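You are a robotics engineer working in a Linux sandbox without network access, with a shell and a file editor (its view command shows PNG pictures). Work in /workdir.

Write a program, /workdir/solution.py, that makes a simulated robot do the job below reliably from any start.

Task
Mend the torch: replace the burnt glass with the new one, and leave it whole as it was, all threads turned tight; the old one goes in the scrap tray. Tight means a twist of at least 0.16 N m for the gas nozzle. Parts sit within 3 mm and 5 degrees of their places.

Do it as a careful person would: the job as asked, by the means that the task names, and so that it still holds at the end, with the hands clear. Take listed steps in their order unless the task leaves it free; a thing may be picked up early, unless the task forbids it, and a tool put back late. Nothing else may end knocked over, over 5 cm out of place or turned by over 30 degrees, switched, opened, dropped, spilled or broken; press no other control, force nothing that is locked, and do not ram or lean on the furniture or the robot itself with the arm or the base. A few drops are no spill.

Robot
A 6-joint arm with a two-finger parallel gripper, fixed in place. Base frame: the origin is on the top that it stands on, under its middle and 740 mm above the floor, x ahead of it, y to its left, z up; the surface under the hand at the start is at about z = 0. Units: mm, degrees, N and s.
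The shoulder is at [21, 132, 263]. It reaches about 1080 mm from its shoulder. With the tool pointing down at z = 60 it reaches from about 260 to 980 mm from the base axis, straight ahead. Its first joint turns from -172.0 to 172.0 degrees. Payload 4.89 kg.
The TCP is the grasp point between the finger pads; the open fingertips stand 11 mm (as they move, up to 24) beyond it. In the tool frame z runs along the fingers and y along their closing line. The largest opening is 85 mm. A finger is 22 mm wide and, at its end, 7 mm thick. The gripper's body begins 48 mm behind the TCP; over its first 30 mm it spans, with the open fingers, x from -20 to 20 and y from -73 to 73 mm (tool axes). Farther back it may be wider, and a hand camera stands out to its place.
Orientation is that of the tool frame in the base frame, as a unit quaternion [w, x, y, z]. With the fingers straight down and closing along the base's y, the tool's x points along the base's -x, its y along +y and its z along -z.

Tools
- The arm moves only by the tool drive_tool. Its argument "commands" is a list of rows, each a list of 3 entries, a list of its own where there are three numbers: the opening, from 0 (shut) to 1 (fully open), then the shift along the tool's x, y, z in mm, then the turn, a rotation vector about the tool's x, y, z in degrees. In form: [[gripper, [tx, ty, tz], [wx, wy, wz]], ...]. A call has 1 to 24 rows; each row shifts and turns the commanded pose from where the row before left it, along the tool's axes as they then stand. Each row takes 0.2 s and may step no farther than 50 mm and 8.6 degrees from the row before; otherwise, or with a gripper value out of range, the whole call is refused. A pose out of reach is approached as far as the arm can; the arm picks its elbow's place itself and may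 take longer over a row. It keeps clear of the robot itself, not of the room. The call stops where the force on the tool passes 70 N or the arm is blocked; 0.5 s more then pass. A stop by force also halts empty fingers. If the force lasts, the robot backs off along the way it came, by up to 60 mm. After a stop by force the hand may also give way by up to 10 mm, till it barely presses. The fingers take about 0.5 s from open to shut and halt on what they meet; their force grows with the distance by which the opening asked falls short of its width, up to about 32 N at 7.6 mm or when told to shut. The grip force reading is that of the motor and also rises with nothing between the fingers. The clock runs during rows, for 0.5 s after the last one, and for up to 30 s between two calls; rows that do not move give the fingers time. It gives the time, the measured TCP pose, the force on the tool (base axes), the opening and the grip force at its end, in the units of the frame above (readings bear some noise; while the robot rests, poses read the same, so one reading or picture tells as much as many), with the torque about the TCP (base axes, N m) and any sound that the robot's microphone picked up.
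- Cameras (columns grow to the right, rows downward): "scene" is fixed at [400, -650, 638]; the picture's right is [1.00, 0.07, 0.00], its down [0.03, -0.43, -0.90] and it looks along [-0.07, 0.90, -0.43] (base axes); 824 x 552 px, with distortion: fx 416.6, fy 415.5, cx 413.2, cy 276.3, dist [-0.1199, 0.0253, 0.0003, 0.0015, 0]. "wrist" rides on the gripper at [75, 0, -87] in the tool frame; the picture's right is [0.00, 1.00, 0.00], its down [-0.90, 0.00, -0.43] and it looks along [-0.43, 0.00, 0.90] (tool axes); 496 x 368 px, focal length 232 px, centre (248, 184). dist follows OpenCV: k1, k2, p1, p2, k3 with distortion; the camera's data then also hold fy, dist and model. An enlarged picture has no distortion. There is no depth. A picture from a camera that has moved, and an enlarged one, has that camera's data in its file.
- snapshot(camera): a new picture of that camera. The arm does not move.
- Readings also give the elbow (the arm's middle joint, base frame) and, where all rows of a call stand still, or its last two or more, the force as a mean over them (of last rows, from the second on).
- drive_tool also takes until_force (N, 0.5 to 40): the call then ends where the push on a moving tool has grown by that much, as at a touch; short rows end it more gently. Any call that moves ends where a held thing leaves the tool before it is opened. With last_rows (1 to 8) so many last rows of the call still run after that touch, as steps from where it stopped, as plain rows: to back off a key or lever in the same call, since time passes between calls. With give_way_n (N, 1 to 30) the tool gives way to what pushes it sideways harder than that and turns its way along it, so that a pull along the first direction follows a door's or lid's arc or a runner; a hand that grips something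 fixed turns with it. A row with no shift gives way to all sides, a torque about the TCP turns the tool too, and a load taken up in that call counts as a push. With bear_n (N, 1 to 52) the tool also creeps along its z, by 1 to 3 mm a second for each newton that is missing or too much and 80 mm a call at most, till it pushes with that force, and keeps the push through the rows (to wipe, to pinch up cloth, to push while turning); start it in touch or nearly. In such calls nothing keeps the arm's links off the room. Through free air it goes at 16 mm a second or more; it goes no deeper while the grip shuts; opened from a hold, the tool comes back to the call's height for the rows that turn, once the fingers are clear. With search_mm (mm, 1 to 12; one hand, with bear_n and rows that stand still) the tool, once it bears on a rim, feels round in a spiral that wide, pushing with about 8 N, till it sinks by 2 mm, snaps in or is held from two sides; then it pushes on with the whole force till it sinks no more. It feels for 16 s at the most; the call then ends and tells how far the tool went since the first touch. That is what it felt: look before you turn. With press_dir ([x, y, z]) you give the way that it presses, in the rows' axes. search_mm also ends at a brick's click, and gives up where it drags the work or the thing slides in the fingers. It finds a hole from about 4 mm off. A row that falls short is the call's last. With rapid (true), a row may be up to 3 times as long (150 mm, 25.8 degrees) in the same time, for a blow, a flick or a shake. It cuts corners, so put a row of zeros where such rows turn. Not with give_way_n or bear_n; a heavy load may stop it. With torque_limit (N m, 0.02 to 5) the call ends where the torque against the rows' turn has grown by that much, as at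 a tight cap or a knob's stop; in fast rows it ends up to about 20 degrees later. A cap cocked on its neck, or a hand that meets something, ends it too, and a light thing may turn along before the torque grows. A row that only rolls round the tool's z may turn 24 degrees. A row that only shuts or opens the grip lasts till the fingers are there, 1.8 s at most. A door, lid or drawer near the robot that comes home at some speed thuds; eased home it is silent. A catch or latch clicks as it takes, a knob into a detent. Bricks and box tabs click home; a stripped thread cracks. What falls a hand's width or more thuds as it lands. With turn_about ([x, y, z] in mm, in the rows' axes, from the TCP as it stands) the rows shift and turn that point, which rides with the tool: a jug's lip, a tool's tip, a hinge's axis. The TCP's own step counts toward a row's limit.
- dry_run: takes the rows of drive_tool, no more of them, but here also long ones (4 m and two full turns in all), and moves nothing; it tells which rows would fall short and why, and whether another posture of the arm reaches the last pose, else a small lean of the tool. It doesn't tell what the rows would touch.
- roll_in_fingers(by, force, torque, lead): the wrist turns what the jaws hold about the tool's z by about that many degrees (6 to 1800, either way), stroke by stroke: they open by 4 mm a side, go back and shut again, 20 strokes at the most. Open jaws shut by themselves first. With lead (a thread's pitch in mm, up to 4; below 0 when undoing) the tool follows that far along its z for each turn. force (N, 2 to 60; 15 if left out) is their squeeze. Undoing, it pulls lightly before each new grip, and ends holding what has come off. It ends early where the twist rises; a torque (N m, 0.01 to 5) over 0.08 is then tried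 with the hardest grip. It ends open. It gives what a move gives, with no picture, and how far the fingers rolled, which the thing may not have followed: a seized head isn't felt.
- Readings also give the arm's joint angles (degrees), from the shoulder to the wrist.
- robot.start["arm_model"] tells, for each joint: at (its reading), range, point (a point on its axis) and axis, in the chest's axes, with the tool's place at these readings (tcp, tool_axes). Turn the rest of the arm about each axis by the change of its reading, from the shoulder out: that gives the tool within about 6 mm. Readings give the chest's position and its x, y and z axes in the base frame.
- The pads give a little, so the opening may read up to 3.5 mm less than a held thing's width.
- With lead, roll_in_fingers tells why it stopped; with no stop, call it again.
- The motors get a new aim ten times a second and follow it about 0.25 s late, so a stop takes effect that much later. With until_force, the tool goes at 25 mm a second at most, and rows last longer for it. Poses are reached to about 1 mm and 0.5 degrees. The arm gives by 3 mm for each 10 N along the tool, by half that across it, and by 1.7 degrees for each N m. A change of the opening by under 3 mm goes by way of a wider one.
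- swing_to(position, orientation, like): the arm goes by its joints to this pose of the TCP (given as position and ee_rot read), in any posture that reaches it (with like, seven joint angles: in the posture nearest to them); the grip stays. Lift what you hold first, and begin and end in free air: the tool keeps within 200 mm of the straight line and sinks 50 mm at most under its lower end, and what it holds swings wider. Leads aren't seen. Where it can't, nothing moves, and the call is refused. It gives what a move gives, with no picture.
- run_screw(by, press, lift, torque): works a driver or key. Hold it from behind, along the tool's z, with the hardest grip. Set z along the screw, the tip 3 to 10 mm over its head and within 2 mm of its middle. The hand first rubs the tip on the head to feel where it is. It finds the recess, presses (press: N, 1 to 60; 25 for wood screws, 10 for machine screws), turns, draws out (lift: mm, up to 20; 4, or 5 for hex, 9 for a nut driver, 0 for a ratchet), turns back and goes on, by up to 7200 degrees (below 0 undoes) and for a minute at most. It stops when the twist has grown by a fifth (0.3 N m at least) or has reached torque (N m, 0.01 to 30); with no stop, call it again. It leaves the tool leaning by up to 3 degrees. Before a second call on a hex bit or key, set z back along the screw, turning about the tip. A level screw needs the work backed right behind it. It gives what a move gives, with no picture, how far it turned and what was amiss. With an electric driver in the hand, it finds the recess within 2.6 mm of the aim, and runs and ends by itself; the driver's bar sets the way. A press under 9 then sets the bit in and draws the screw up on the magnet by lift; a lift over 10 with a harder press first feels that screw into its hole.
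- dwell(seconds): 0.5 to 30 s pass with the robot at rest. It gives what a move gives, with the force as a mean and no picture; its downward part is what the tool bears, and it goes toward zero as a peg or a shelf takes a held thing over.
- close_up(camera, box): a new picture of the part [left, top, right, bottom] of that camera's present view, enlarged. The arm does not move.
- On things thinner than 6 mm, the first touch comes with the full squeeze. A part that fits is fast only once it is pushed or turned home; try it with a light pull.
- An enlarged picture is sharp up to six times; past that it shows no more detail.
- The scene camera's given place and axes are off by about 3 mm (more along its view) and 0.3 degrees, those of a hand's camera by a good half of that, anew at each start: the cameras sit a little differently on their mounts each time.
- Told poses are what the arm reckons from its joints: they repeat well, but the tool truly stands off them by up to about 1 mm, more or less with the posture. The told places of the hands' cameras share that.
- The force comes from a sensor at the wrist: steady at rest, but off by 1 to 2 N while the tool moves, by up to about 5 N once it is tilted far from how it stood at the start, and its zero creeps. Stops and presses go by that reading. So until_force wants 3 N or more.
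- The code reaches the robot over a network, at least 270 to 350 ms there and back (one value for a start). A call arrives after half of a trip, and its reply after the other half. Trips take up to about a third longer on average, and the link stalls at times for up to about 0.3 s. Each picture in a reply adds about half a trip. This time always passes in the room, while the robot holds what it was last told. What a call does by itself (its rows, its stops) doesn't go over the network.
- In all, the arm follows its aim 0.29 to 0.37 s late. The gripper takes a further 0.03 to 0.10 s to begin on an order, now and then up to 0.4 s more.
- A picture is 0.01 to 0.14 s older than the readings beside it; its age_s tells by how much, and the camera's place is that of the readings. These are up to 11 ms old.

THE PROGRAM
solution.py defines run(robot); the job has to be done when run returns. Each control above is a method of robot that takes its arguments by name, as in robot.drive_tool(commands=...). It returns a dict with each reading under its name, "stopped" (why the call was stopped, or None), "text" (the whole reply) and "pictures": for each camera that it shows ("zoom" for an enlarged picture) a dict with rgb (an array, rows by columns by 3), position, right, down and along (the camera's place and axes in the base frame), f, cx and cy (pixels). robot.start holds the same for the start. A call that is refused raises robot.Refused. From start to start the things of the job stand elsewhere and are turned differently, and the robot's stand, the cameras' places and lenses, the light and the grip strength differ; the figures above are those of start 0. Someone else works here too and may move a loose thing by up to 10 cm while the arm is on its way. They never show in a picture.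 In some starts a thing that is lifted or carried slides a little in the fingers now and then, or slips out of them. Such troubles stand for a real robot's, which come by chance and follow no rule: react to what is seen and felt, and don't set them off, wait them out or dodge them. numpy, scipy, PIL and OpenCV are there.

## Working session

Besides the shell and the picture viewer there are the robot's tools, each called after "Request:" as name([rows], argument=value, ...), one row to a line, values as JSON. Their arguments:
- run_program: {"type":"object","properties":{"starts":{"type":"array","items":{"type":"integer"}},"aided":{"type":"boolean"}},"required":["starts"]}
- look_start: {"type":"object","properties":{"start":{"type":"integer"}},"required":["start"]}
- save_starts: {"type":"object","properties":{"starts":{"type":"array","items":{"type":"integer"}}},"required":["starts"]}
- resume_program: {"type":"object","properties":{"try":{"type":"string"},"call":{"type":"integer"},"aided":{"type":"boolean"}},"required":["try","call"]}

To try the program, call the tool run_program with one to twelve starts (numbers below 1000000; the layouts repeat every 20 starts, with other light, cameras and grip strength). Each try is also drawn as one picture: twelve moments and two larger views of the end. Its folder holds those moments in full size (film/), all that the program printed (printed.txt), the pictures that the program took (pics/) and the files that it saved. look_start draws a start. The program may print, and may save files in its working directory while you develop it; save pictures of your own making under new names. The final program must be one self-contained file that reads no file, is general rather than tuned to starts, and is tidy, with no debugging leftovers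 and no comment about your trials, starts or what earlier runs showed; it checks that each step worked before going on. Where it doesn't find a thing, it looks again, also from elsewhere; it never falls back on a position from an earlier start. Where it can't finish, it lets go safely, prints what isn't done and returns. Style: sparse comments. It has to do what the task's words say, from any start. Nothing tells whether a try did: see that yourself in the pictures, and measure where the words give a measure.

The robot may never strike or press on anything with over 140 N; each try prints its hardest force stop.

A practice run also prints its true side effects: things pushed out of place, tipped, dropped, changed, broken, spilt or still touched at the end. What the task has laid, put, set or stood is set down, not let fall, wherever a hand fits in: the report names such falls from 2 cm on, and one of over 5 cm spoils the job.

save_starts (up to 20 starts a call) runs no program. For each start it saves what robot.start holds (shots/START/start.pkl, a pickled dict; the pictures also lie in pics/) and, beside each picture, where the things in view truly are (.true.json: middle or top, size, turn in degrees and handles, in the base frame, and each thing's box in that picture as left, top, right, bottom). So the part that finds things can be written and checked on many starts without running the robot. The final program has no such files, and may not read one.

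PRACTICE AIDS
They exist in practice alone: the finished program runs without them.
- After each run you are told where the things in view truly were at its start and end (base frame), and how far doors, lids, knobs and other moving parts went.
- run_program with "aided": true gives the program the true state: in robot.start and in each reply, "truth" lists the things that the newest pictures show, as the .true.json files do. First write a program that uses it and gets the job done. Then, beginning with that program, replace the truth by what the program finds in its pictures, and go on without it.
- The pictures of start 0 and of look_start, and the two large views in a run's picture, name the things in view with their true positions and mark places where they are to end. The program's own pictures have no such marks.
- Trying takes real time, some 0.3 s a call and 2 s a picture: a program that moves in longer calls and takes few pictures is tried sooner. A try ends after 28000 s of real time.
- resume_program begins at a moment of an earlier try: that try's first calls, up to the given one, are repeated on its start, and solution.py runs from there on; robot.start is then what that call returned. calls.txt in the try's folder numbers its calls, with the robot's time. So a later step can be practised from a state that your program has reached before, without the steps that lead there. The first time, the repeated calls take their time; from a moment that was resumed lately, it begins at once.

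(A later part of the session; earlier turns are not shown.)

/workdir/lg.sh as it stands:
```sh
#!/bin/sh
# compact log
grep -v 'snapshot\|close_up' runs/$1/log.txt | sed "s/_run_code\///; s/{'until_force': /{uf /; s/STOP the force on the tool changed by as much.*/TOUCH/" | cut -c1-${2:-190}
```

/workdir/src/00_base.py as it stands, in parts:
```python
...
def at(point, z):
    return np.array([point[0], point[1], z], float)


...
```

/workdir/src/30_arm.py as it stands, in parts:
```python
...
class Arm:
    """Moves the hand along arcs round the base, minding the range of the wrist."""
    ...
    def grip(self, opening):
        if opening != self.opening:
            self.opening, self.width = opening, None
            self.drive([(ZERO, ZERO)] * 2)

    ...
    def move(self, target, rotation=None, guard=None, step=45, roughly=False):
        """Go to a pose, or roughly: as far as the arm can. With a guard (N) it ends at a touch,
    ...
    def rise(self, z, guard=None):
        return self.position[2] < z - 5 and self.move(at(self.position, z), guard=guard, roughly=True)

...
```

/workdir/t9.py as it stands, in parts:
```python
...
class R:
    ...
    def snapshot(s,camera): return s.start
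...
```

Request:
run_program(starts=[40,42,44,45,46,47,48,49,50,51,52,53], aided=true)

```text
start 40: the program ran to its end; ended at 559 s after 287 calls; force stops 0; side effects: lh burnt was dropped, not set down; picture: runs/022_start40/film.png
truly, at the start (base frame, mm): new glass middle [322.0, 162.0, 9.0], turned -28.0 degrees; gas nozzle middle [570.0, 205.0, 116.0], turned 0.0 degrees; scrap top [928.0, 248.0, 4.0], turned -28.0 degrees; leaflet middle [578.0, 426.0, 133.0], turned 0.0 degrees
truly, at the end (base frame, mm): gas nozzle middle [570.0, 205.0, 116.0], turned 36.0 degrees; burnt glass middle [917.0, 244.0, 13.0], turned -37.0 degrees; scrap top [928.0, 248.0, 4.0], turned -28.0 degrees; leaflet middle [578.0, 426.0, 133.0], turned 0.0 degrees
FORCED brass gas ring
While taking off the gas ring: the brass gas ring slipped out of the fingers.
FORCED burnt glass
While putting the burnt glass in the scrap tray: the burnt glass slipped out of the fingers.
The torch is mended.
calls 287 pics 79 real 707

start 42: the program ran to its end; ended at 516 s after 250 calls; force stops 0; side effects: none; picture: runs/022_start42/film.png
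truly, at the start (base frame, mm): new glass middle [625.0, 67.0, 9.0], turned -172.0 degrees; gas nozzle middle [470.0, 205.0, 116.0], turned 0.0 degrees; scrap top [774.0, 171.0, 4.0], turned -17.0 degrees; leaflet middle [372.0, 504.0, 133.0], turned -12.0 degrees; scrap tray middle [774.0, 171.0, 13.0], turned -17.0 degrees
truly, at the end (base frame, mm): gas nozzle middle [470.0, 205.0, 116.0], turned 24.0 degrees; burnt glass middle [773.0, 171.0, 13.0], turned 10.0 degrees; scrap top [774.0, 171.0, 4.0], turned -17.0 degrees; leaflet middle [372.0, 504.0, 133.0], turned -12.0 degrees; scrap tray middle [774.0, 171.0, 13.0], turned -17.0 degrees
FORCED burnt glass
While putting the burnt glass in the scrap tray: the burnt glass slipped out of the fingers.
FORCED new glass
While fitting the new glass: the new glass slipped out of the fingers.
The torch is mended.
calls 250 pics 65 real 674

start 44: the program ran to its end; ended at 480 s after 236 calls; force stops 0; side effects: none; picture: runs/022_start44/film.png
truly, at the start (base frame, mm): new glass middle [305.0, 134.0, 9.0], turned -101.0 degrees; gas nozzle middle [570.0, 255.0, 116.0], turned 0.0 degrees; scrap top [890.0, 303.0, 4.0], turned 33.0 degrees; leaflet middle [541.0, 583.0, 133.0], turned 11.0 degrees
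truly, at the end (base frame, mm): gas nozzle middle [570.0, 255.0, 116.0], turned -75.0 degrees; burnt glass middle [890.0, 303.0, 13.0], turned 15.0 degrees; scrap top [890.0, 303.0, 4.0], turned 33.0 degrees; leaflet middle [541.0, 583.0, 133.0], turned 11.0 degrees
FORCED burnt glass
While putting the burnt glass in the scrap tray: the burnt glass slipped out of the fingers.
While putting the burnt glass in the scrap tray: a finger met something beside the burnt glass.
The torch is mended.
calls 236 pics 62 real 633

start 45: the program ran to its end; ended at 548 s after 282 calls; force stops 0; side effects: none; picture: runs/022_start45/film.png
truly, at the start (base frame, mm): new glass middle [484.0, 0.0, 9.0], turned -106.0 degrees; gas nozzle middle [470.0, 155.0, 116.0], turned 0.0 degrees; scrap top [746.0, 335.0, 4.0], turned 0.0 degrees
truly, at the end (base frame, mm): gas nozzle middle [470.0, 155.0, 116.0], turned 19.0 degrees; burnt glass middle [746.0, 335.0, 13.0], turned -63.0 degrees; scrap top [746.0, 335.0, 4.0], turned 0.0 degrees; leaflet middle [372.0, 431.0, 133.0], turned 7.0 degrees
FORCED gas nozzle
While taking off the gas nozzle: the gas nozzle slipped out of the fingers.
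FORCED burnt glass
While putting the burnt glass in the scrap tray: the burnt glass slipped out of the fingers.
While fitting the new glass: the new glass isn't between the fingers.
The torch is mended.
calls 282 pics 76 real 738

start 46: the program ran to its end; ended at 599 s after 329 calls; force stops 0; side effects: lh burnt was dropped, not set down; picture: runs/022_start46/film.png
truly, at the start (base frame, mm): new glass middle [298.0, 332.0, 9.0], turned -41.0 degrees; gas nozzle middle [470.0, 155.0, 116.0], turned 0.0 degrees; scrap top [779.0, 284.0, 4.0], turned -18.0 degrees
truly, at the end (base frame, mm): gas nozzle middle [470.0, 155.0, 116.0], turned 106.0 degrees; burnt glass middle [777.0, 283.0, 19.0], turned 12.0 degrees; scrap top [779.0, 284.0, 4.0], turned -18.0 degrees; leaflet middle [492.0, 496.0, 133.0], turned 6.0 degrees
FORCED burnt glass
While putting the burnt glass in the scrap tray: the burnt glass slipped out of the fingers.
While putting the burnt glass in the scrap tray: the burnt glass isn't between the fingers.
FORCED new glass
While fitting the new glass: the new glass slipped out of the fingers.
The torch is mended.
calls 329 pics 85 real 812

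start 47: the program ran to its end; ended at 476 s after 249 calls; force stops 0; side effects: none; picture: runs/022_start47/film.png
truly, at the start (base frame, mm): new glass middle [213.0, 299.0, 13.0], turned -54.0 degrees; gas nozzle middle [420.0, 255.0, 116.0], turned 0.0 degrees; scrap top [745.0, 198.0, 4.0], turned -11.0 degrees; leaflet middle [341.0, 535.0, 133.0], turned 14.0 degrees
truly, at the end (base frame, mm): gas nozzle middle [420.0, 255.0, 116.0], turned 35.0 degrees; burnt glass middle [745.0, 198.0, 13.0], turned 30.0 degrees; scrap top [745.0, 198.0, 4.0], turned -11.0 degrees; leaflet middle [341.0, 535.0, 133.0], turned 14.0 degrees
FORCED burnt glass
While putting the burnt glass in the scrap tray: the burnt glass slipped out of the fingers.
While fitting the gas ring: the brass gas ring isn't between the fingers.
The torch is mended.
calls 249 pics 68 real 659

start 48: the program ran to its end; ended at 468 s after 231 calls; force stops 0; side effects: none; picture: runs/022_start48/film.png
truly, at the start (base frame, mm): new glass middle [438.0, 397.0, 9.0], turned 56.0 degrees; gas nozzle middle [570.0, 255.0, 116.0], turned 0.0 degrees; scrap top [901.0, 369.0, 4.0], turned 30.0 degrees; leaflet middle [581.0, 606.0, 133.0], turned -7.0 degrees; swab carton middle [80.0, 640.0, 23.0], turned 7.0 degrees
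truly, at the end (base frame, mm): gas nozzle middle [570.0, 255.0, 116.0], turned 30.0 degrees; burnt glass middle [889.0, 364.0, 13.0], turned 2.0 degrees; scrap top [901.0, 369.0, 4.0], turned 30.0 degrees; leaflet middle [581.0, 606.0, 133.0], turned -7.0 degrees
FORCED brass gas ring
While taking off the gas ring: the brass gas ring slipped out of the fingers.
The torch is mended.
calls 231 pics 60 real 608

start 49: the program ran to its end; ended at 515 s after 264 calls; force stops 0; side effects: none; picture: runs/022_start49/film.png
truly, at the start (base frame, mm): new glass middle [508.0, 60.0, 9.0], turned 119.0 degrees; gas nozzle middle [420.0, 255.0, 116.0], turned 0.0 degrees; scrap top [723.0, 338.0, 4.0], turned -6.0 degrees
truly, at the end (base frame, mm): gas nozzle middle [420.0, 255.0, 116.0], turned 48.0 degrees; burnt glass middle [709.0, 360.0, 19.0], turned 106.0 degrees; scrap top [725.0, 338.0, 4.0], turned -6.0 degrees; leaflet middle [344.0, 536.0, 133.0], turned -11.0 degrees; scrap tray middle [725.0, 338.0, 13.0], turned -6.0 degrees
FORCED burnt glass
While putting the burnt glass in the scrap tray: the burnt glass slipped out of the fingers.
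FORCED gas nozzle
While screwing the gas nozzle tight: the gas nozzle slipped out of the fingers.
The torch is mended.
calls 264 pics 70 real 654

start 50: the program ran to its end; ended at 470 s after 244 calls; force stops 0; side effects: lh burnt was dropped, not set down; picture: runs/022_start50/film.png
truly, at the start (base frame, mm): new glass middle [406.0, 332.0, 9.0], turned -40.0 degrees; gas nozzle middle [520.0, 255.0, 116.0], turned 0.0 degrees; scrap top [843.0, 253.0, 4.0], turned 31.0 degrees
truly, at the end (base frame, mm): gas nozzle middle [520.0, 255.0, 116.0], turned 30.0 degrees; burnt glass middle [843.0, 253.0, 13.0], turned 47.0 degrees; scrap top [843.0, 253.0, 4.0], turned 31.0 degrees; leaflet middle [522.0, 493.0, 133.0], turned 2.0 degrees
FORCED burnt glass
While putting the burnt glass in the scrap tray: the burnt glass slipped out of the fingers.
FORCED new glass
While fitting the new glass: the new glass slipped out of the fingers.
The torch is mended.
calls 244 pics 62 real 610

start 51: the program ran to its end; ended at 564 s after 288 calls; force stops 0; side effects: none; picture: runs/022_start51/film.png
truly, at the start (base frame, mm): new glass middle [884.0, -181.0, 9.0], turned 162.0 degrees; gas nozzle middle [630.0, -255.0, 116.0], turned 180.0 degrees; scrap top [321.0, -288.0, 4.0], turned -179.0 degrees; scrap tray middle [321.0, -288.0, 13.0], turned -179.0 degrees; leaflet middle [632.0, -593.0, 133.0], turned 173.0 degrees
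truly, at the end (base frame, mm): gas nozzle middle [630.0, -255.0, 116.0], turned -171.0 degrees; burnt glass middle [321.0, -288.0, 13.0], turned 126.0 degrees; scrap top [321.0, -288.0, 4.0], turned -179.0 degrees; leaflet middle [632.0, -593.0, 133.0], turned 173.0 degrees; scrap tray middle [321.0, -288.0, 13.0], turned -179.0 degrees
FORCED gas nozzle
While taking off the gas nozzle: the gas nozzle slipped out of the fingers.
FORCED burnt glass
While putting the burnt glass in the scrap tray: the burnt glass slipped out of the fingers.
The torch is mended.
calls 288 pics 79 real 717

start 52: the program ran to its end; ended at 472 s after 251 calls; force stops 0; side effects: lh burnt was dropped, not set down; picture: runs/022_start52/film.png
truly, at the start (base frame, mm): new glass middle [549.0, 399.0, 9.0], turned -83.0 degrees; gas nozzle middle [570.0, 255.0, 116.0], turned 0.0 degrees; scrap top [865.0, 406.0, 4.0], turned -17.0 degrees; leaflet middle [513.0, 576.0, 133.0], turned -1.0 degrees
truly, at the end (base frame, mm): gas nozzle middle [570.0, 255.0, 116.0], turned 29.0 degrees; burnt glass middle [856.0, 401.0, 13.0], turned -6.0 degrees; scrap top [865.0, 406.0, 4.0], turned -17.0 degrees; leaflet middle [513.0, 576.0, 133.0], turned -1.0 degrees
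FORCED burnt glass
While putting the burnt glass in the scrap tray: the burnt glass slipped out of the fingers.
FORCED new glass
While fitting the new glass: the new glass slipped out of the fingers.
The torch is mended.
calls 251 pics 65 real 621

start 53: the program ran to its end; ended at 665 s after 353 calls; force stops 0; side effects: none; picture: runs/022_start53/film.png
truly, at the start (base frame, mm): new glass middle [428.0, -300.0, 9.0], turned 128.0 degrees; gas nozzle middle [583.0, -223.0, 116.0], turned -45.0 degrees; scrap top [794.0, -413.0, 4.0], turned -47.0 degrees; leaflet middle [661.0, 14.0, 133.0], turned -39.0 degrees
truly, at the end (base frame, mm): gas nozzle middle [583.0, -223.0, 116.0], turned -36.0 degrees; burnt glass middle [795.0, -414.0, 13.0], turned -33.0 degrees; scrap top [794.0, -413.0, 4.0], turned -47.0 degrees; leaflet middle [661.0, 14.0, 133.0], turned -39.0 degrees; scrap tray middle [794.0, -413.0, 13.0], turned -47.0 degrees
FORCED burnt glass
While putting the burnt glass in the scrap tray: the burnt glass slipped out of the fingers.
While screwing the gas nozzle tight: the gas nozzle slipped out of the fingers.
FORCED gas nozzle
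While screwing the gas nozzle tight: the gas nozzle slipped out of the fingers.
While screwing the gas nozzle tight: the gas nozzle slipped out of the fingers.
While screwing the gas nozzle tight: the gas nozzle slipped in the fingers.
The torch is mended.
calls 353 pics 99 real 824
```

```bash
cd /workdir && for r in 022_start{40,46,50,52,42,44,45,47,49,51,53} 019_start10; do echo "== $r"; ./lg.sh $r 400 | sed "s/{'stopped in row[^}]*}//" | awk '/w 0.0/ && !p && /find_tray|drive|_dropping/ {p=1} p && /scrap\/set_down\/let_go|set_down\/let_go/{print; exit} p && (/w 0.0/ || /close_on/ || /set_down.*uf 4/){print} p && /fit .*burnt/ && !q {q=1; print}' | cut -c1-150 | head -8; done
```

```text
== 022_start40
74 151.9 carry/travel/move/_dropping 9  [470.4, 154.2, 155.6] j7 -19.3 F [0.4, 0.4, -0.2] Tz 0.01 w 0.0  
75 153.1 carry/travel/move/_dropping 1  [470.5, 154.2, 155.6] j7 -19.3 F [0.3, 0.5, -0.1] Tz 0.01 w 0.0  
92 178.5 pick/close_on/grip/_dropping 2  [482.4, 111.4, 27.2] j7 -62.7 F [0.3, -0.3, 0.2] Tz 0.02 w 29.5  
100 195.3 right/set_down/move/_dropping 15 {uf 4} [500.3, -44.2, 21.8] j7 -10.4 F [-3.3, -1.1, 0.7] Tz -0.08 w 29.5  STOP stopped in row 14: the force
101 196.9 set_down/let_go/grip/_dropping 2  [500.3, -44.2, 21.7] j7 -10.4 F [-2.6, -1.3, 0.4] Tz -0.09 w 47.5  
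== 022_start46
93 175.6 look_from/travel/move/_dropping 18  [779.6, 282.3, 146.5] j7 0.0 F [0.1, -0.2, -0.1] Tz 0.0 w 0.0 {'heard': 'thud'} 
94 176.6 look_from/travel/move/_dropping 1  [779.6, 282.3, 146.5] j7 0.0 F [-0.3, 0.1, 0.0] Tz -0.01 w 0.0  
    fit 27 burnt glass [754.6  298.62  14.79] lean 88.4 e 0.85 a 0.91 ([757.0, 300.0, 19.0], 90)
133 231.1 pick/close_on/grip/_dropping 2  [752.3, 297.9, 32.5] j7 -0.4 F [-0.6, -0.5, 0.9] Tz 0.02 w 18.1  
141 243.7 scrap/set_down/move/_dropping 10 {uf 4} [777.1, 283.2, 32.9] j7 0.0 F [-0.1, -0.2, 0.7] Tz 0.01 w 18.1  STOP stopped in row 10: the force on
142 245.1 set_down/let_go/grip/_dropping 2  [777.1, 283.2, 32.9] j7 -0.1 F [0.2, 0.1, 0.1] Tz 0.0 w 47.2  
== 022_start50
93 177.8 look_from/travel/move/_dropping 18  [841.4, 253.3, 144.6] j7 0.0 F [-0.8, -0.1, 0.0] Tz 0.02 w 0.0 {'heard': 'thud'} 
94 178.9 look_from/travel/move/_dropping 1  [841.4, 253.3, 144.6] j7 0.0 F [-0.9, 0.1, -0.1] Tz 0.02 w 0.0  
    fit 27 burnt glass [820.93 265.41   7.85] lean 173.1 e 0.91 a 0.73 ([820.0, 265.0, 13.0], 0)
107 198.6 pick/close_on/grip/_dropping 2  [818.4, 265.7, 36.9] j7 57.5 F [-0.7, 0.5, 0.7] Tz 0.03 w 29.6  
115 211.9 scrap/set_down/move/_dropping 10 {uf 4} [841.8, 252.5, 36.9] j7 0.1 F [-0.4, 0.0, 1.1] Tz 0.02 w 29.6  STOP stopped in row 8: the force on t
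116 213.4 set_down/let_go/grip/_dropping 2  [841.8, 252.5, 36.9] j7 0.1 F [-0.4, 0.3, 0.6] Tz 0.02 w 46.6  
== 022_start52
93 177.3 look_from/travel/move/_dropping 18  [865.3, 405.4, 146.1] j7 0.0 F [-0.6, 0.1, 0.0] Tz 0.0 w 0.0  
94 178.4 look_from/travel/move/_dropping 1  [865.3, 405.4, 146.1] j7 0.0 F [-0.7, 0.1, 0.3] Tz 0.0 w 0.0  
    fit 27 burnt glass [825.44 422.64  15.58] lean 0.7 e 0.88 a 0.83 ([826.0, 423.0, 13.0], 180)
112 201.4 pick/close_on/grip/_dropping 2  [825.9, 422.9, 36.0] j7 32.1 F [-0.8, 0.4, 0.9] Tz 0.01 w 29.6  
120 213.9 scrap/set_down/move/_dropping 9 {uf 4} [855.7, 400.3, 36.0] j7 0.0 F [-0.2, 0.0, 0.8] Tz 0.0 w 29.6  STOP stopped in row 8: the force on the
121 215.4 set_down/let_go/grip/_dropping 2  [855.6, 400.3, 36.0] j7 0.1 F [-0.1, 0.4, -0.2] Tz 0.0 w 46.8  
== 022_start42
93 196.3 look_from/travel/move/_dropping 17  [772.4, 171.4, 145.1] j7 0.0 F [-0.8, 0.8, -0.4] Tz -0.01 w 0.0 {'heard': 'thud'} 
94 197.6 look_from/travel/move/_dropping 1  [772.4, 171.5, 145.0] j7 0.0 F [-0.8, 0.8, -0.4] Tz -0.01 w 0.0  
    fit 27 burnt glass [749.37 179.59   8.43] lean 173.8 e 0.91 a 0.74 ([748.0, 179.0, 13.0], 0)
107 219.2 pick/close_on/grip/_dropping 2  [747.5, 179.7, 36.8] j7 28.0 F [-0.1, 0.1, 0.2] Tz -0.01 w 29.6  
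115 233.4 scrap/set_down/move/_dropping 10 {uf 4} [772.1, 171.2, 37.0] j7 0.0 F [0.0, 0.4, 0.7] Tz -0.01 w 29.6  STOP stopped in row 10: the force on 
116 235.1 set_down/let_go/grip/_dropping 2  [772.0, 171.3, 37.0] j7 0.1 F [0.0, 0.3, 0.5] Tz 0.0 w 46.6  
== 022_start44
96 193.3 look_from/travel/move/_dropping 17  [889.2, 304.6, 145.7] j7 0.0 F [-0.4, -0.4, -0.4] Tz -0.01 w 0.0 {'heard': 'thud'} 
97 194.5 look_from/travel/move/_dropping 1  [889.2, 304.6, 145.7] j7 0.0 F [-0.1, -0.3, -0.1] Tz -0.01 w 0.0  
    fit 28 burnt glass [866.33 303.69   7.4 ] lean 173.7 e 0.90 a 0.75 ([864.0, 303.0, 13.0], 0)
122 236.7 pick/close_on/grip/_dropping 2  [891.9, 313.6, 35.7] j7 24.1 F [0.9, -0.1, 1.6] Tz -0.02 w 29.9  
130 250.3 scrap/set_down/move/_dropping 10 {uf 4} [889.3, 302.4, 36.0] j7 0.0 F [-0.2, 0.9, 1.5] Tz -0.01 w 29.9  STOP stopped in row 9: the force on 
131 251.9 set_down/let_go/grip/_dropping 2  [889.2, 302.4, 36.0] j7 0.0 F [-0.7, 0.6, 1.0] Tz 0.0 w 46.9  
== 022_start45
56 117.7 carry/travel/move/_dropping 13  [581.1, 5.2, 165.7] j7 -150.3 F [-0.3, -0.2, 0.2] Tz 0.0 w 0.0 {'heard': 'thud'} 
57 118.8 carry/travel/move/_dropping 1  [581.1, 5.2, 165.7] j7 -150.3 F [0.1, -0.7, 0.4] Tz -0.01 w 0.0  
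74 149.5 pick/close_on/grip/_dropping 2  [670.0, 54.4, 39.8] j7 65.6 F [-2.6, -0.9, 1.5] Tz 0.13 w 47.9  
82 169.3 right/set_down/move/_dropping 14 {uf 4} [629.0, -14.8, 31.0] j7 -10.8 F [-1.8, -3.1, 1.4] Tz -0.37 w 47.9  STOP stopped in row 13: the force 
83 170.9 set_down/let_go/grip/_dropping 2  [629.1, -14.8, 31.0] j7 -10.8 F [-1.8, -3.7, 1.0] Tz -0.43 w 65.3  
== 022_start47
94 182.2 look_from/travel/move/_dropping 18  [745.1, 198.0, 146.2] j7 -0.1 F [0.4, 0.4, 0.4] Tz -0.01 w 0.0  
95 183.3 look_from/travel/move/_dropping 1  [745.1, 198.0, 146.2] j7 -0.1 F [0.5, 0.7, 0.4] Tz 0.01 w 0.0  
    fit 27 burnt glass [736.88 190.83  11.15] lean 88.6 e 0.27 a 0.61 ([648.0, 241.0, 9.0], 0)
113 209.3 pick/close_on/grip/_dropping 2  [647.7, 241.0, 32.9] j7 10.0 F [0.4, 0.7, -0.8] Tz 0.01 w 29.6  
121 222.0 scrap/set_down/move/_dropping 10 {uf 4} [744.4, 198.1, 36.9] j7 0.2 F [0.9, -0.1, 0.1] Tz 0.01 w 29.6  STOP stopped in row 8: the force on t
122 223.5 set_down/let_go/grip/_dropping 2  [744.4, 198.1, 36.9] j7 0.2 F [1.0, 0.3, 0.0] Tz 0.02 w 46.7  
== 022_start49
95 185.9 look_from/travel/move/_dropping 16  [722.5, 337.0, 144.8] j7 0.4 F [-0.3, 0.2, 0.6] Tz 0.0 w 0.0  
96 187.1 look_from/travel/move/_dropping 1  [722.5, 337.0, 144.8] j7 0.4 F [-0.2, 0.2, 0.6] Tz 0.0 w 0.0  
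    fit 27 burnt glass [718.37 338.41   9.  ] lean 0.0 e 0.00 a 0.00 ([570.0, 423.0, 15.0], 90)
122 222.3 pick/close_on/grip/_dropping 2  [572.9, 418.5, 28.1] j7 -106.7 F [-0.6, -0.4, 0.5] Tz 0.01 w 29.7  
130 240.1 scrap/set_down/move/_dropping 10 {uf 4} [723.7, 337.3, 35.1] j7 0.2 F [0.2, 0.0, 1.3] Tz 0.03 w 29.7  STOP stopped in row 10: the force on t
131 241.7 set_down/let_go/grip/_dropping 2  [723.5, 337.3, 34.9] j7 0.2 F [-0.2, -0.1, 0.5] Tz 0.02 w 46.5  
== 022_start51
55 117.4 carry/travel/move/_dropping 12  [629.5, -110.2, 165.6] j7 -150.0 F [-0.2, -0.8, -0.6] Tz 0.0 w 0.0 {'heard': 'thud'} 
56 118.5 carry/travel/move/_dropping 1  [629.5, -110.2, 165.6] j7 -150.0 F [-0.4, -0.9, -0.8] Tz 0.0 w 0.0  
75 154.0 pick/close_on/grip/_dropping 2  [475.2, -170.1, 39.1] j7 174.8 F [-0.5, 0.1, -1.0] Tz 0.01 w 47.5  
84 178.5 right/set_down/move/_dropping 15 {uf 4} [654.0, -82.4, 30.5] j7 -10.9 F [1.3, -0.4, 0.3] Tz -0.1 w 47.5  STOP stopped in row 13: the force on
85 180.1 set_down/let_go/grip/_dropping 2  [654.0, -82.4, 30.4] j7 -10.9 F [1.2, -0.2, -0.5] Tz -0.07 w 64.8  
== 022_start53
96 183.8 look_from/travel/move/_dropping 16  [793.3, -412.9, 145.0] j7 0.0 F [-0.1, -0.5, 0.2] Tz -0.01 w 0.0  
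97 185.0 look_from/travel/move/_dropping 1  [793.3, -412.9, 145.0] j7 0.0 F [-0.2, -0.3, 0.1] Tz -0.01 w 0.0  
    fit 28 burnt glass [ 773.6  -391.     12.63] lean 174.6 e 0.90 a 0.75 ([774.0, -390.0, 13.0], 0)
122 220.2 pick/close_on/grip/_dropping 2  [801.7, -430.1, 37.4] j7 20.9 F [0.0, -0.6, 0.6] Tz 0.0 w 29.4  
130 233.1 scrap/set_down/move/_dropping 10 {uf 4} [794.2, -414.0, 37.6] j7 -0.1 F [-0.2, -0.9, 1.2] Tz 0.0 w 29.4  STOP stopped in row 9: the force on
131 234.8 set_down/let_go/grip/_dropping 2  [794.2, -414.0, 37.5] j7 0.4 F [0.3, -0.3, 0.4] Tz 0.01 w 46.8  
== 019_start10
```

```bash
cd /workdir && ls runs/022_start50 runs/022_start50/film | head -40; for r in 022_start{40,46,50,52,42,44,45,51,53} 019_start10; do echo "== $r: $(grep 'fit .*burnt' runs/$r/log.txt | sed 's/.*(\[/[/; s/)//' | uniq | tr '\n' ' ' | sed 's/\.0//g; s/, /,/g')"; done; cat runs/019_start10/printed.txt
```

```text
runs/022_start50:
calls.txt
film
film.png
log.pkl
log.txt
pics
printed.txt
solution.py

runs/022_start50/film:
00_0s.png
01_22s.png
02_50s.png
03_76s.png
04_99s.png
05_127s.png
06_151s.png
07_191s.png
08_240s.png
09_307s.png
10_389s.png
11_470s.png
== 022_start40: [570,205,91],0 [931,248,13],0 [928,247,121],0 
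== 022_start46: [470,155,91],0 [757,300,19],90 [779,284,126],90 
== 022_start50: [520,255,91],0 [820,265,13],0 [843,253,121],0 
== 022_start52: [570,255,91],0 [826,423,13],180 [865,407,122],180 
== 022_start42: [470,205,91],0 [748,179,13],0 [774,171,120],0 
== 022_start44: [570,255,91],0 [864,303,13],0 [892,314,13],0 [890,304,122],0 
== 022_start45: [470,155,91],0 [745,350,13],0 [745,334,121],0 
== 022_start51: [630,-255,91],0 [346,-298,13],0 [330,-296,121],0 
== 022_start53: [583,-223,91],0 [774,-390,13],0 [803,-430,13],0 [795,-414,121],0 
== 019_start10: [520,255,91],0 [520,254,95],18 [842,254,125],9 
While putting the burnt glass in the scrap tray: the burnt glass slipped out of the fingers.
Gave up screwing the gas nozzle tight: the gas nozzle is nowhere to be seen.
Not done: screwing the gas nozzle tight.
calls 238 pics 103 real 628
```

```bash
cd /workdir && sed -n '92,97p' runs/022_start42/calls.txt | cut -c1-160; sed -n '92,97p;113,120p' runs/022_start50/calls.txt | cut -c1-160; cp solution.py /tmp/keep.py; cat > solution.py <<'EOF'
def run(robot):
    robot.dwell(seconds=2)
    print(list(robot.start.keys()))
EOF
```

```text
92 191.2 s drive_tool
93 196.3 s drive_tool
94 197.6 s drive_tool
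95 199.3 s drive_tool
96 201.1 s drive_tool
97 203.0 s drive_tool
92 172.9 s drive_tool
93 177.8 s drive_tool
94 178.9 s drive_tool
95 180.7 s drive_tool
96 182.2 s drive_tool
97 184.0 s drive_tool
113 207.6 s drive_tool
114 209.6 s drive_tool
115 211.9 s drive_tool
116 213.4 s drive_tool
117 215.0 s drive_tool
118 217.1 s drive_tool
119 217.4 s snapshot
120 221.1 s drive_tool
```

Request:
resume_program(try="022_start42", call=96)

```text
start 42: the program ran to its end; ended at 204 s after 1 calls; force stops 0; side effects: lh burnt was dropped, not set down; picture: runs/023_start42/film.png
truly, at the start (base frame, mm): new glass middle [625.0, 67.0, 9.0], turned -172.0 degrees; gas nozzle middle [470.0, 205.0, 116.0], turned 0.0 degrees; scrap top [774.0, 171.0, 4.0], turned -17.0 degrees; leaflet middle [372.0, 504.0, 133.0], turned -12.0 degrees; scrap tray middle [774.0, 171.0, 13.0], turned -17.0 degrees
truly, at the end (base frame, mm): new glass middle [625.0, 67.0, 9.0], turned -172.0 degrees; brass gas ring middle [435.0, 331.0, 9.0], turned 75.0 degrees; gas nozzle middle [470.0, 60.0, 36.0], turned 5.0 degrees; burnt glass middle [748.0, 179.0, 13.0], turned -17.0 degrees; scrap top [774.0, 171.0, 4.0], turned -17.0 degrees; scrap tray middle [774.0, 171.0, 13.0], turned -17.0 degrees
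['stopped', 'text', 'time', 'position', 'ee_rot', 'wrist_force', 'wrist_torque', 'gripper_width', 'grip_force', 'joint angles', 'elbow', "joints allow a turn about the tool's z of", 'chest position', 'chest axes', 'pictures', 'arm_model']
```

Request:
resume_program(try="022_start50", call=118)

```text
start 50: the program ran to its end; ended at 220 s after 1 calls; force stops 0; side effects: lh burnt was dropped, not set down; picture: runs/024_start50/film.png
truly, at the start (base frame, mm): new glass middle [406.0, 332.0, 9.0], turned -40.0 degrees; gas nozzle middle [520.0, 255.0, 116.0], turned 0.0 degrees; scrap top [843.0, 253.0, 4.0], turned 31.0 degrees
truly, at the end (base frame, mm): new glass middle [406.0, 332.0, 9.0], turned -40.0 degrees; brass gas ring middle [400.0, 130.0, 9.0], turned -15.0 degrees; gas nozzle middle [521.0, 110.0, 36.0], turned 12.0 degrees; burnt glass middle [843.0, 253.0, 13.0], turned 47.0 degrees; scrap top [843.0, 253.0, 4.0], turned 31.0 degrees; scrap tray middle [843.0, 253.0, 13.0], turned 31.0 degrees
['stopped', 'text', 'time', 'position', 'ee_rot', 'wrist_force', 'wrist_torque', 'gripper_width', 'grip_force', 'joint angles', 'elbow', "joints allow a turn about the tool's z of", 'chest position', 'chest axes', 'pictures', 'arm_model']
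```

```bash
cd /workdir && ./lg.sh 022_start50 120 | awk '$1>=105 && $1<=117' ; cat > place.py <<'EOF'
def run(robot):
    arm = Arm(robot); arm.opening = 0
    arm.aim = arm.rotation
    for p, again in PLACES:
        p = np.array(p, float)
        arm.move(at(p, 80)); arm.move(at(p, 45), guard=5); arm.move(at(p, 25), guard=4, step=1.5)
        print(arm.position); z = arm.position
        arm.grip(0.55); arm.move(at(p, 100))
        if again:
            arm.move(z); arm.grip(0); arm.move(at(p, 100))
    arm.rise(300); robot.snapshot(camera='wrist')
EOF
cat src/*.py place.py > solution.py; echo "PLACES=[((865,241,0),0)]" >> solution.py
```

```text
105 196.3 take/pick/move/_dropping 10 {uf 6} [818.4, 265.7, 36.8] j7 57.5 F [-0.6, 0.3, 1.0] Tz 0.03 w 47.4  
107 198.6 pick/close_on/grip/_dropping 2  [818.4, 265.7, 36.9] j7 57.5 F [-0.7, 0.5, 0.7] Tz 0.03 w 29.6  
108 200.0 take/pick/move/_dropping 1 {uf 10} [818.5, 265.9, 48.8] j7 58.0 F [-0.7, 0.0, -0.5] Tz 0.0 w 29.6  
109 201.9 pick/rise/move/_dropping 5  [818.0, 265.9, 145.0] j7 57.5 F [-0.7, 0.3, -0.4] Tz 0.0 w 29.6  
110 204.7 look_from/travel/move/_dropping 9  [842.1, 253.0, 145.1] j7 0.0 F [-0.4, 0.3, 0.0] Tz 0.01 w 29.6  
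113 207.6 scrap/set_down/move/_dropping 4  [841.1, 252.7, 72.1] j7 0.1 F [-0.8, 0.1, -0.1] Tz 0.03 w 29.6  
114 209.6 scrap/set_down/move/_dropping 1 {uf 5} [841.0, 252.7, 45.8] j7 0.1 F [-0.7, -0.1, -0.1] Tz 0.03 w 29.6  
115 211.9 scrap/set_down/move/_dropping 10 {uf 4} [841.8, 252.5, 36.9] j7 0.1 F [-0.4, 0.0, 1.1] Tz 0.02 w 29.6 {'stoppe
116 213.4 set_down/let_go/grip/_dropping 2  [841.8, 252.5, 36.9] j7 0.1 F [-0.4, 0.3, 0.6] Tz 0.02 w 46.6  
117 215.0 scrap/set_down/move/_dropping 3  [841.5, 252.7, 96.8] j7 0.1 F [-0.6, 0.3, 0.0] Tz 0.01 w 46.6  
```

Request:
resume_program(try="022_start50", call=110)

```text
start 50: the program ran to its end; ended at 216 s after 7 calls; force stops 0; side effects: none; picture: runs/025_start50/film.png
truly, at the start (base frame, mm): new glass middle [406.0, 332.0, 9.0], turned -40.0 degrees; gas nozzle middle [520.0, 255.0, 116.0], turned 0.0 degrees; scrap top [843.0, 253.0, 4.0], turned 31.0 degrees
truly, at the end (base frame, mm): new glass middle [406.0, 332.0, 9.0], turned -40.0 degrees; brass gas ring middle [400.0, 130.0, 9.0], turned -15.0 degrees; gas nozzle middle [521.0, 110.0, 36.0], turned 12.0 degrees; burnt glass middle [869.0, 235.0, 13.0], turned 47.0 degrees; scrap top [846.0, 247.0, 4.0], turned 29.0 degrees; scrap tray middle [846.0, 247.0, 13.0], turned 29.0 degrees
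[865.4 241.2  42.2]
```

```bash
cd /workdir && cat src/*.py place.py > solution.py; echo "PLACES=[((842,253,0),1),((842,253,0),0)]" >> solution.py
```

```text
(no output)
```

Request:
resume_program(try="022_start50", call=110)

```text
start 50: the program ran to its end; ended at 231 s after 15 calls; force stops 0; side effects: lh burnt was dropped, not set down; picture: runs/026_start50/film.png
truly, at the start (base frame, mm): new glass middle [406.0, 332.0, 9.0], turned -40.0 degrees; gas nozzle middle [520.0, 255.0, 116.0], turned 0.0 degrees; scrap top [843.0, 253.0, 4.0], turned 31.0 degrees
truly, at the end (base frame, mm): new glass middle [406.0, 332.0, 9.0], turned -40.0 degrees; brass gas ring middle [400.0, 130.0, 9.0], turned -15.0 degrees; gas nozzle middle [521.0, 110.0, 36.0], turned 12.0 degrees; burnt glass middle [844.0, 253.0, 13.0], turned 47.0 degrees; scrap top [843.0, 253.0, 4.0], turned 31.0 degrees; scrap tray middle [843.0, 253.0, 13.0], turned 31.0 degrees
[842.4 253.   36.8]
[842.1 252.6  36.8]
```

```bash
cd /workdir && cat src/*.py place.py > solution.py; echo "PLACES=[((700,100,0),1),((842,253,0),0)]" >> solution.py
```

```text
(no output)
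```

Request:
resume_program(try="022_start50", call=110)

```text
start 50: the program ran to its end; ended at 234 s after 15 calls; force stops 0; side effects: lh burnt was dropped, not set down; picture: runs/027_start50/film.png
truly, at the start (base frame, mm): new glass middle [406.0, 332.0, 9.0], turned -40.0 degrees; gas nozzle middle [520.0, 255.0, 116.0], turned 0.0 degrees; scrap top [843.0, 253.0, 4.0], turned 31.0 degrees
truly, at the end (base frame, mm): new glass middle [406.0, 332.0, 9.0], turned -40.0 degrees; brass gas ring middle [400.0, 130.0, 9.0], turned -15.0 degrees; gas nozzle middle [521.0, 110.0, 36.0], turned 12.0 degrees; burnt glass middle [844.0, 253.0, 13.0], turned 47.0 degrees; scrap top [843.0, 253.0, 4.0], turned 31.0 degrees; scrap tray middle [843.0, 253.0, 13.0], turned 31.0 degrees
[700.  100.3  32.9]
[842.5 252.6  37.2]
```

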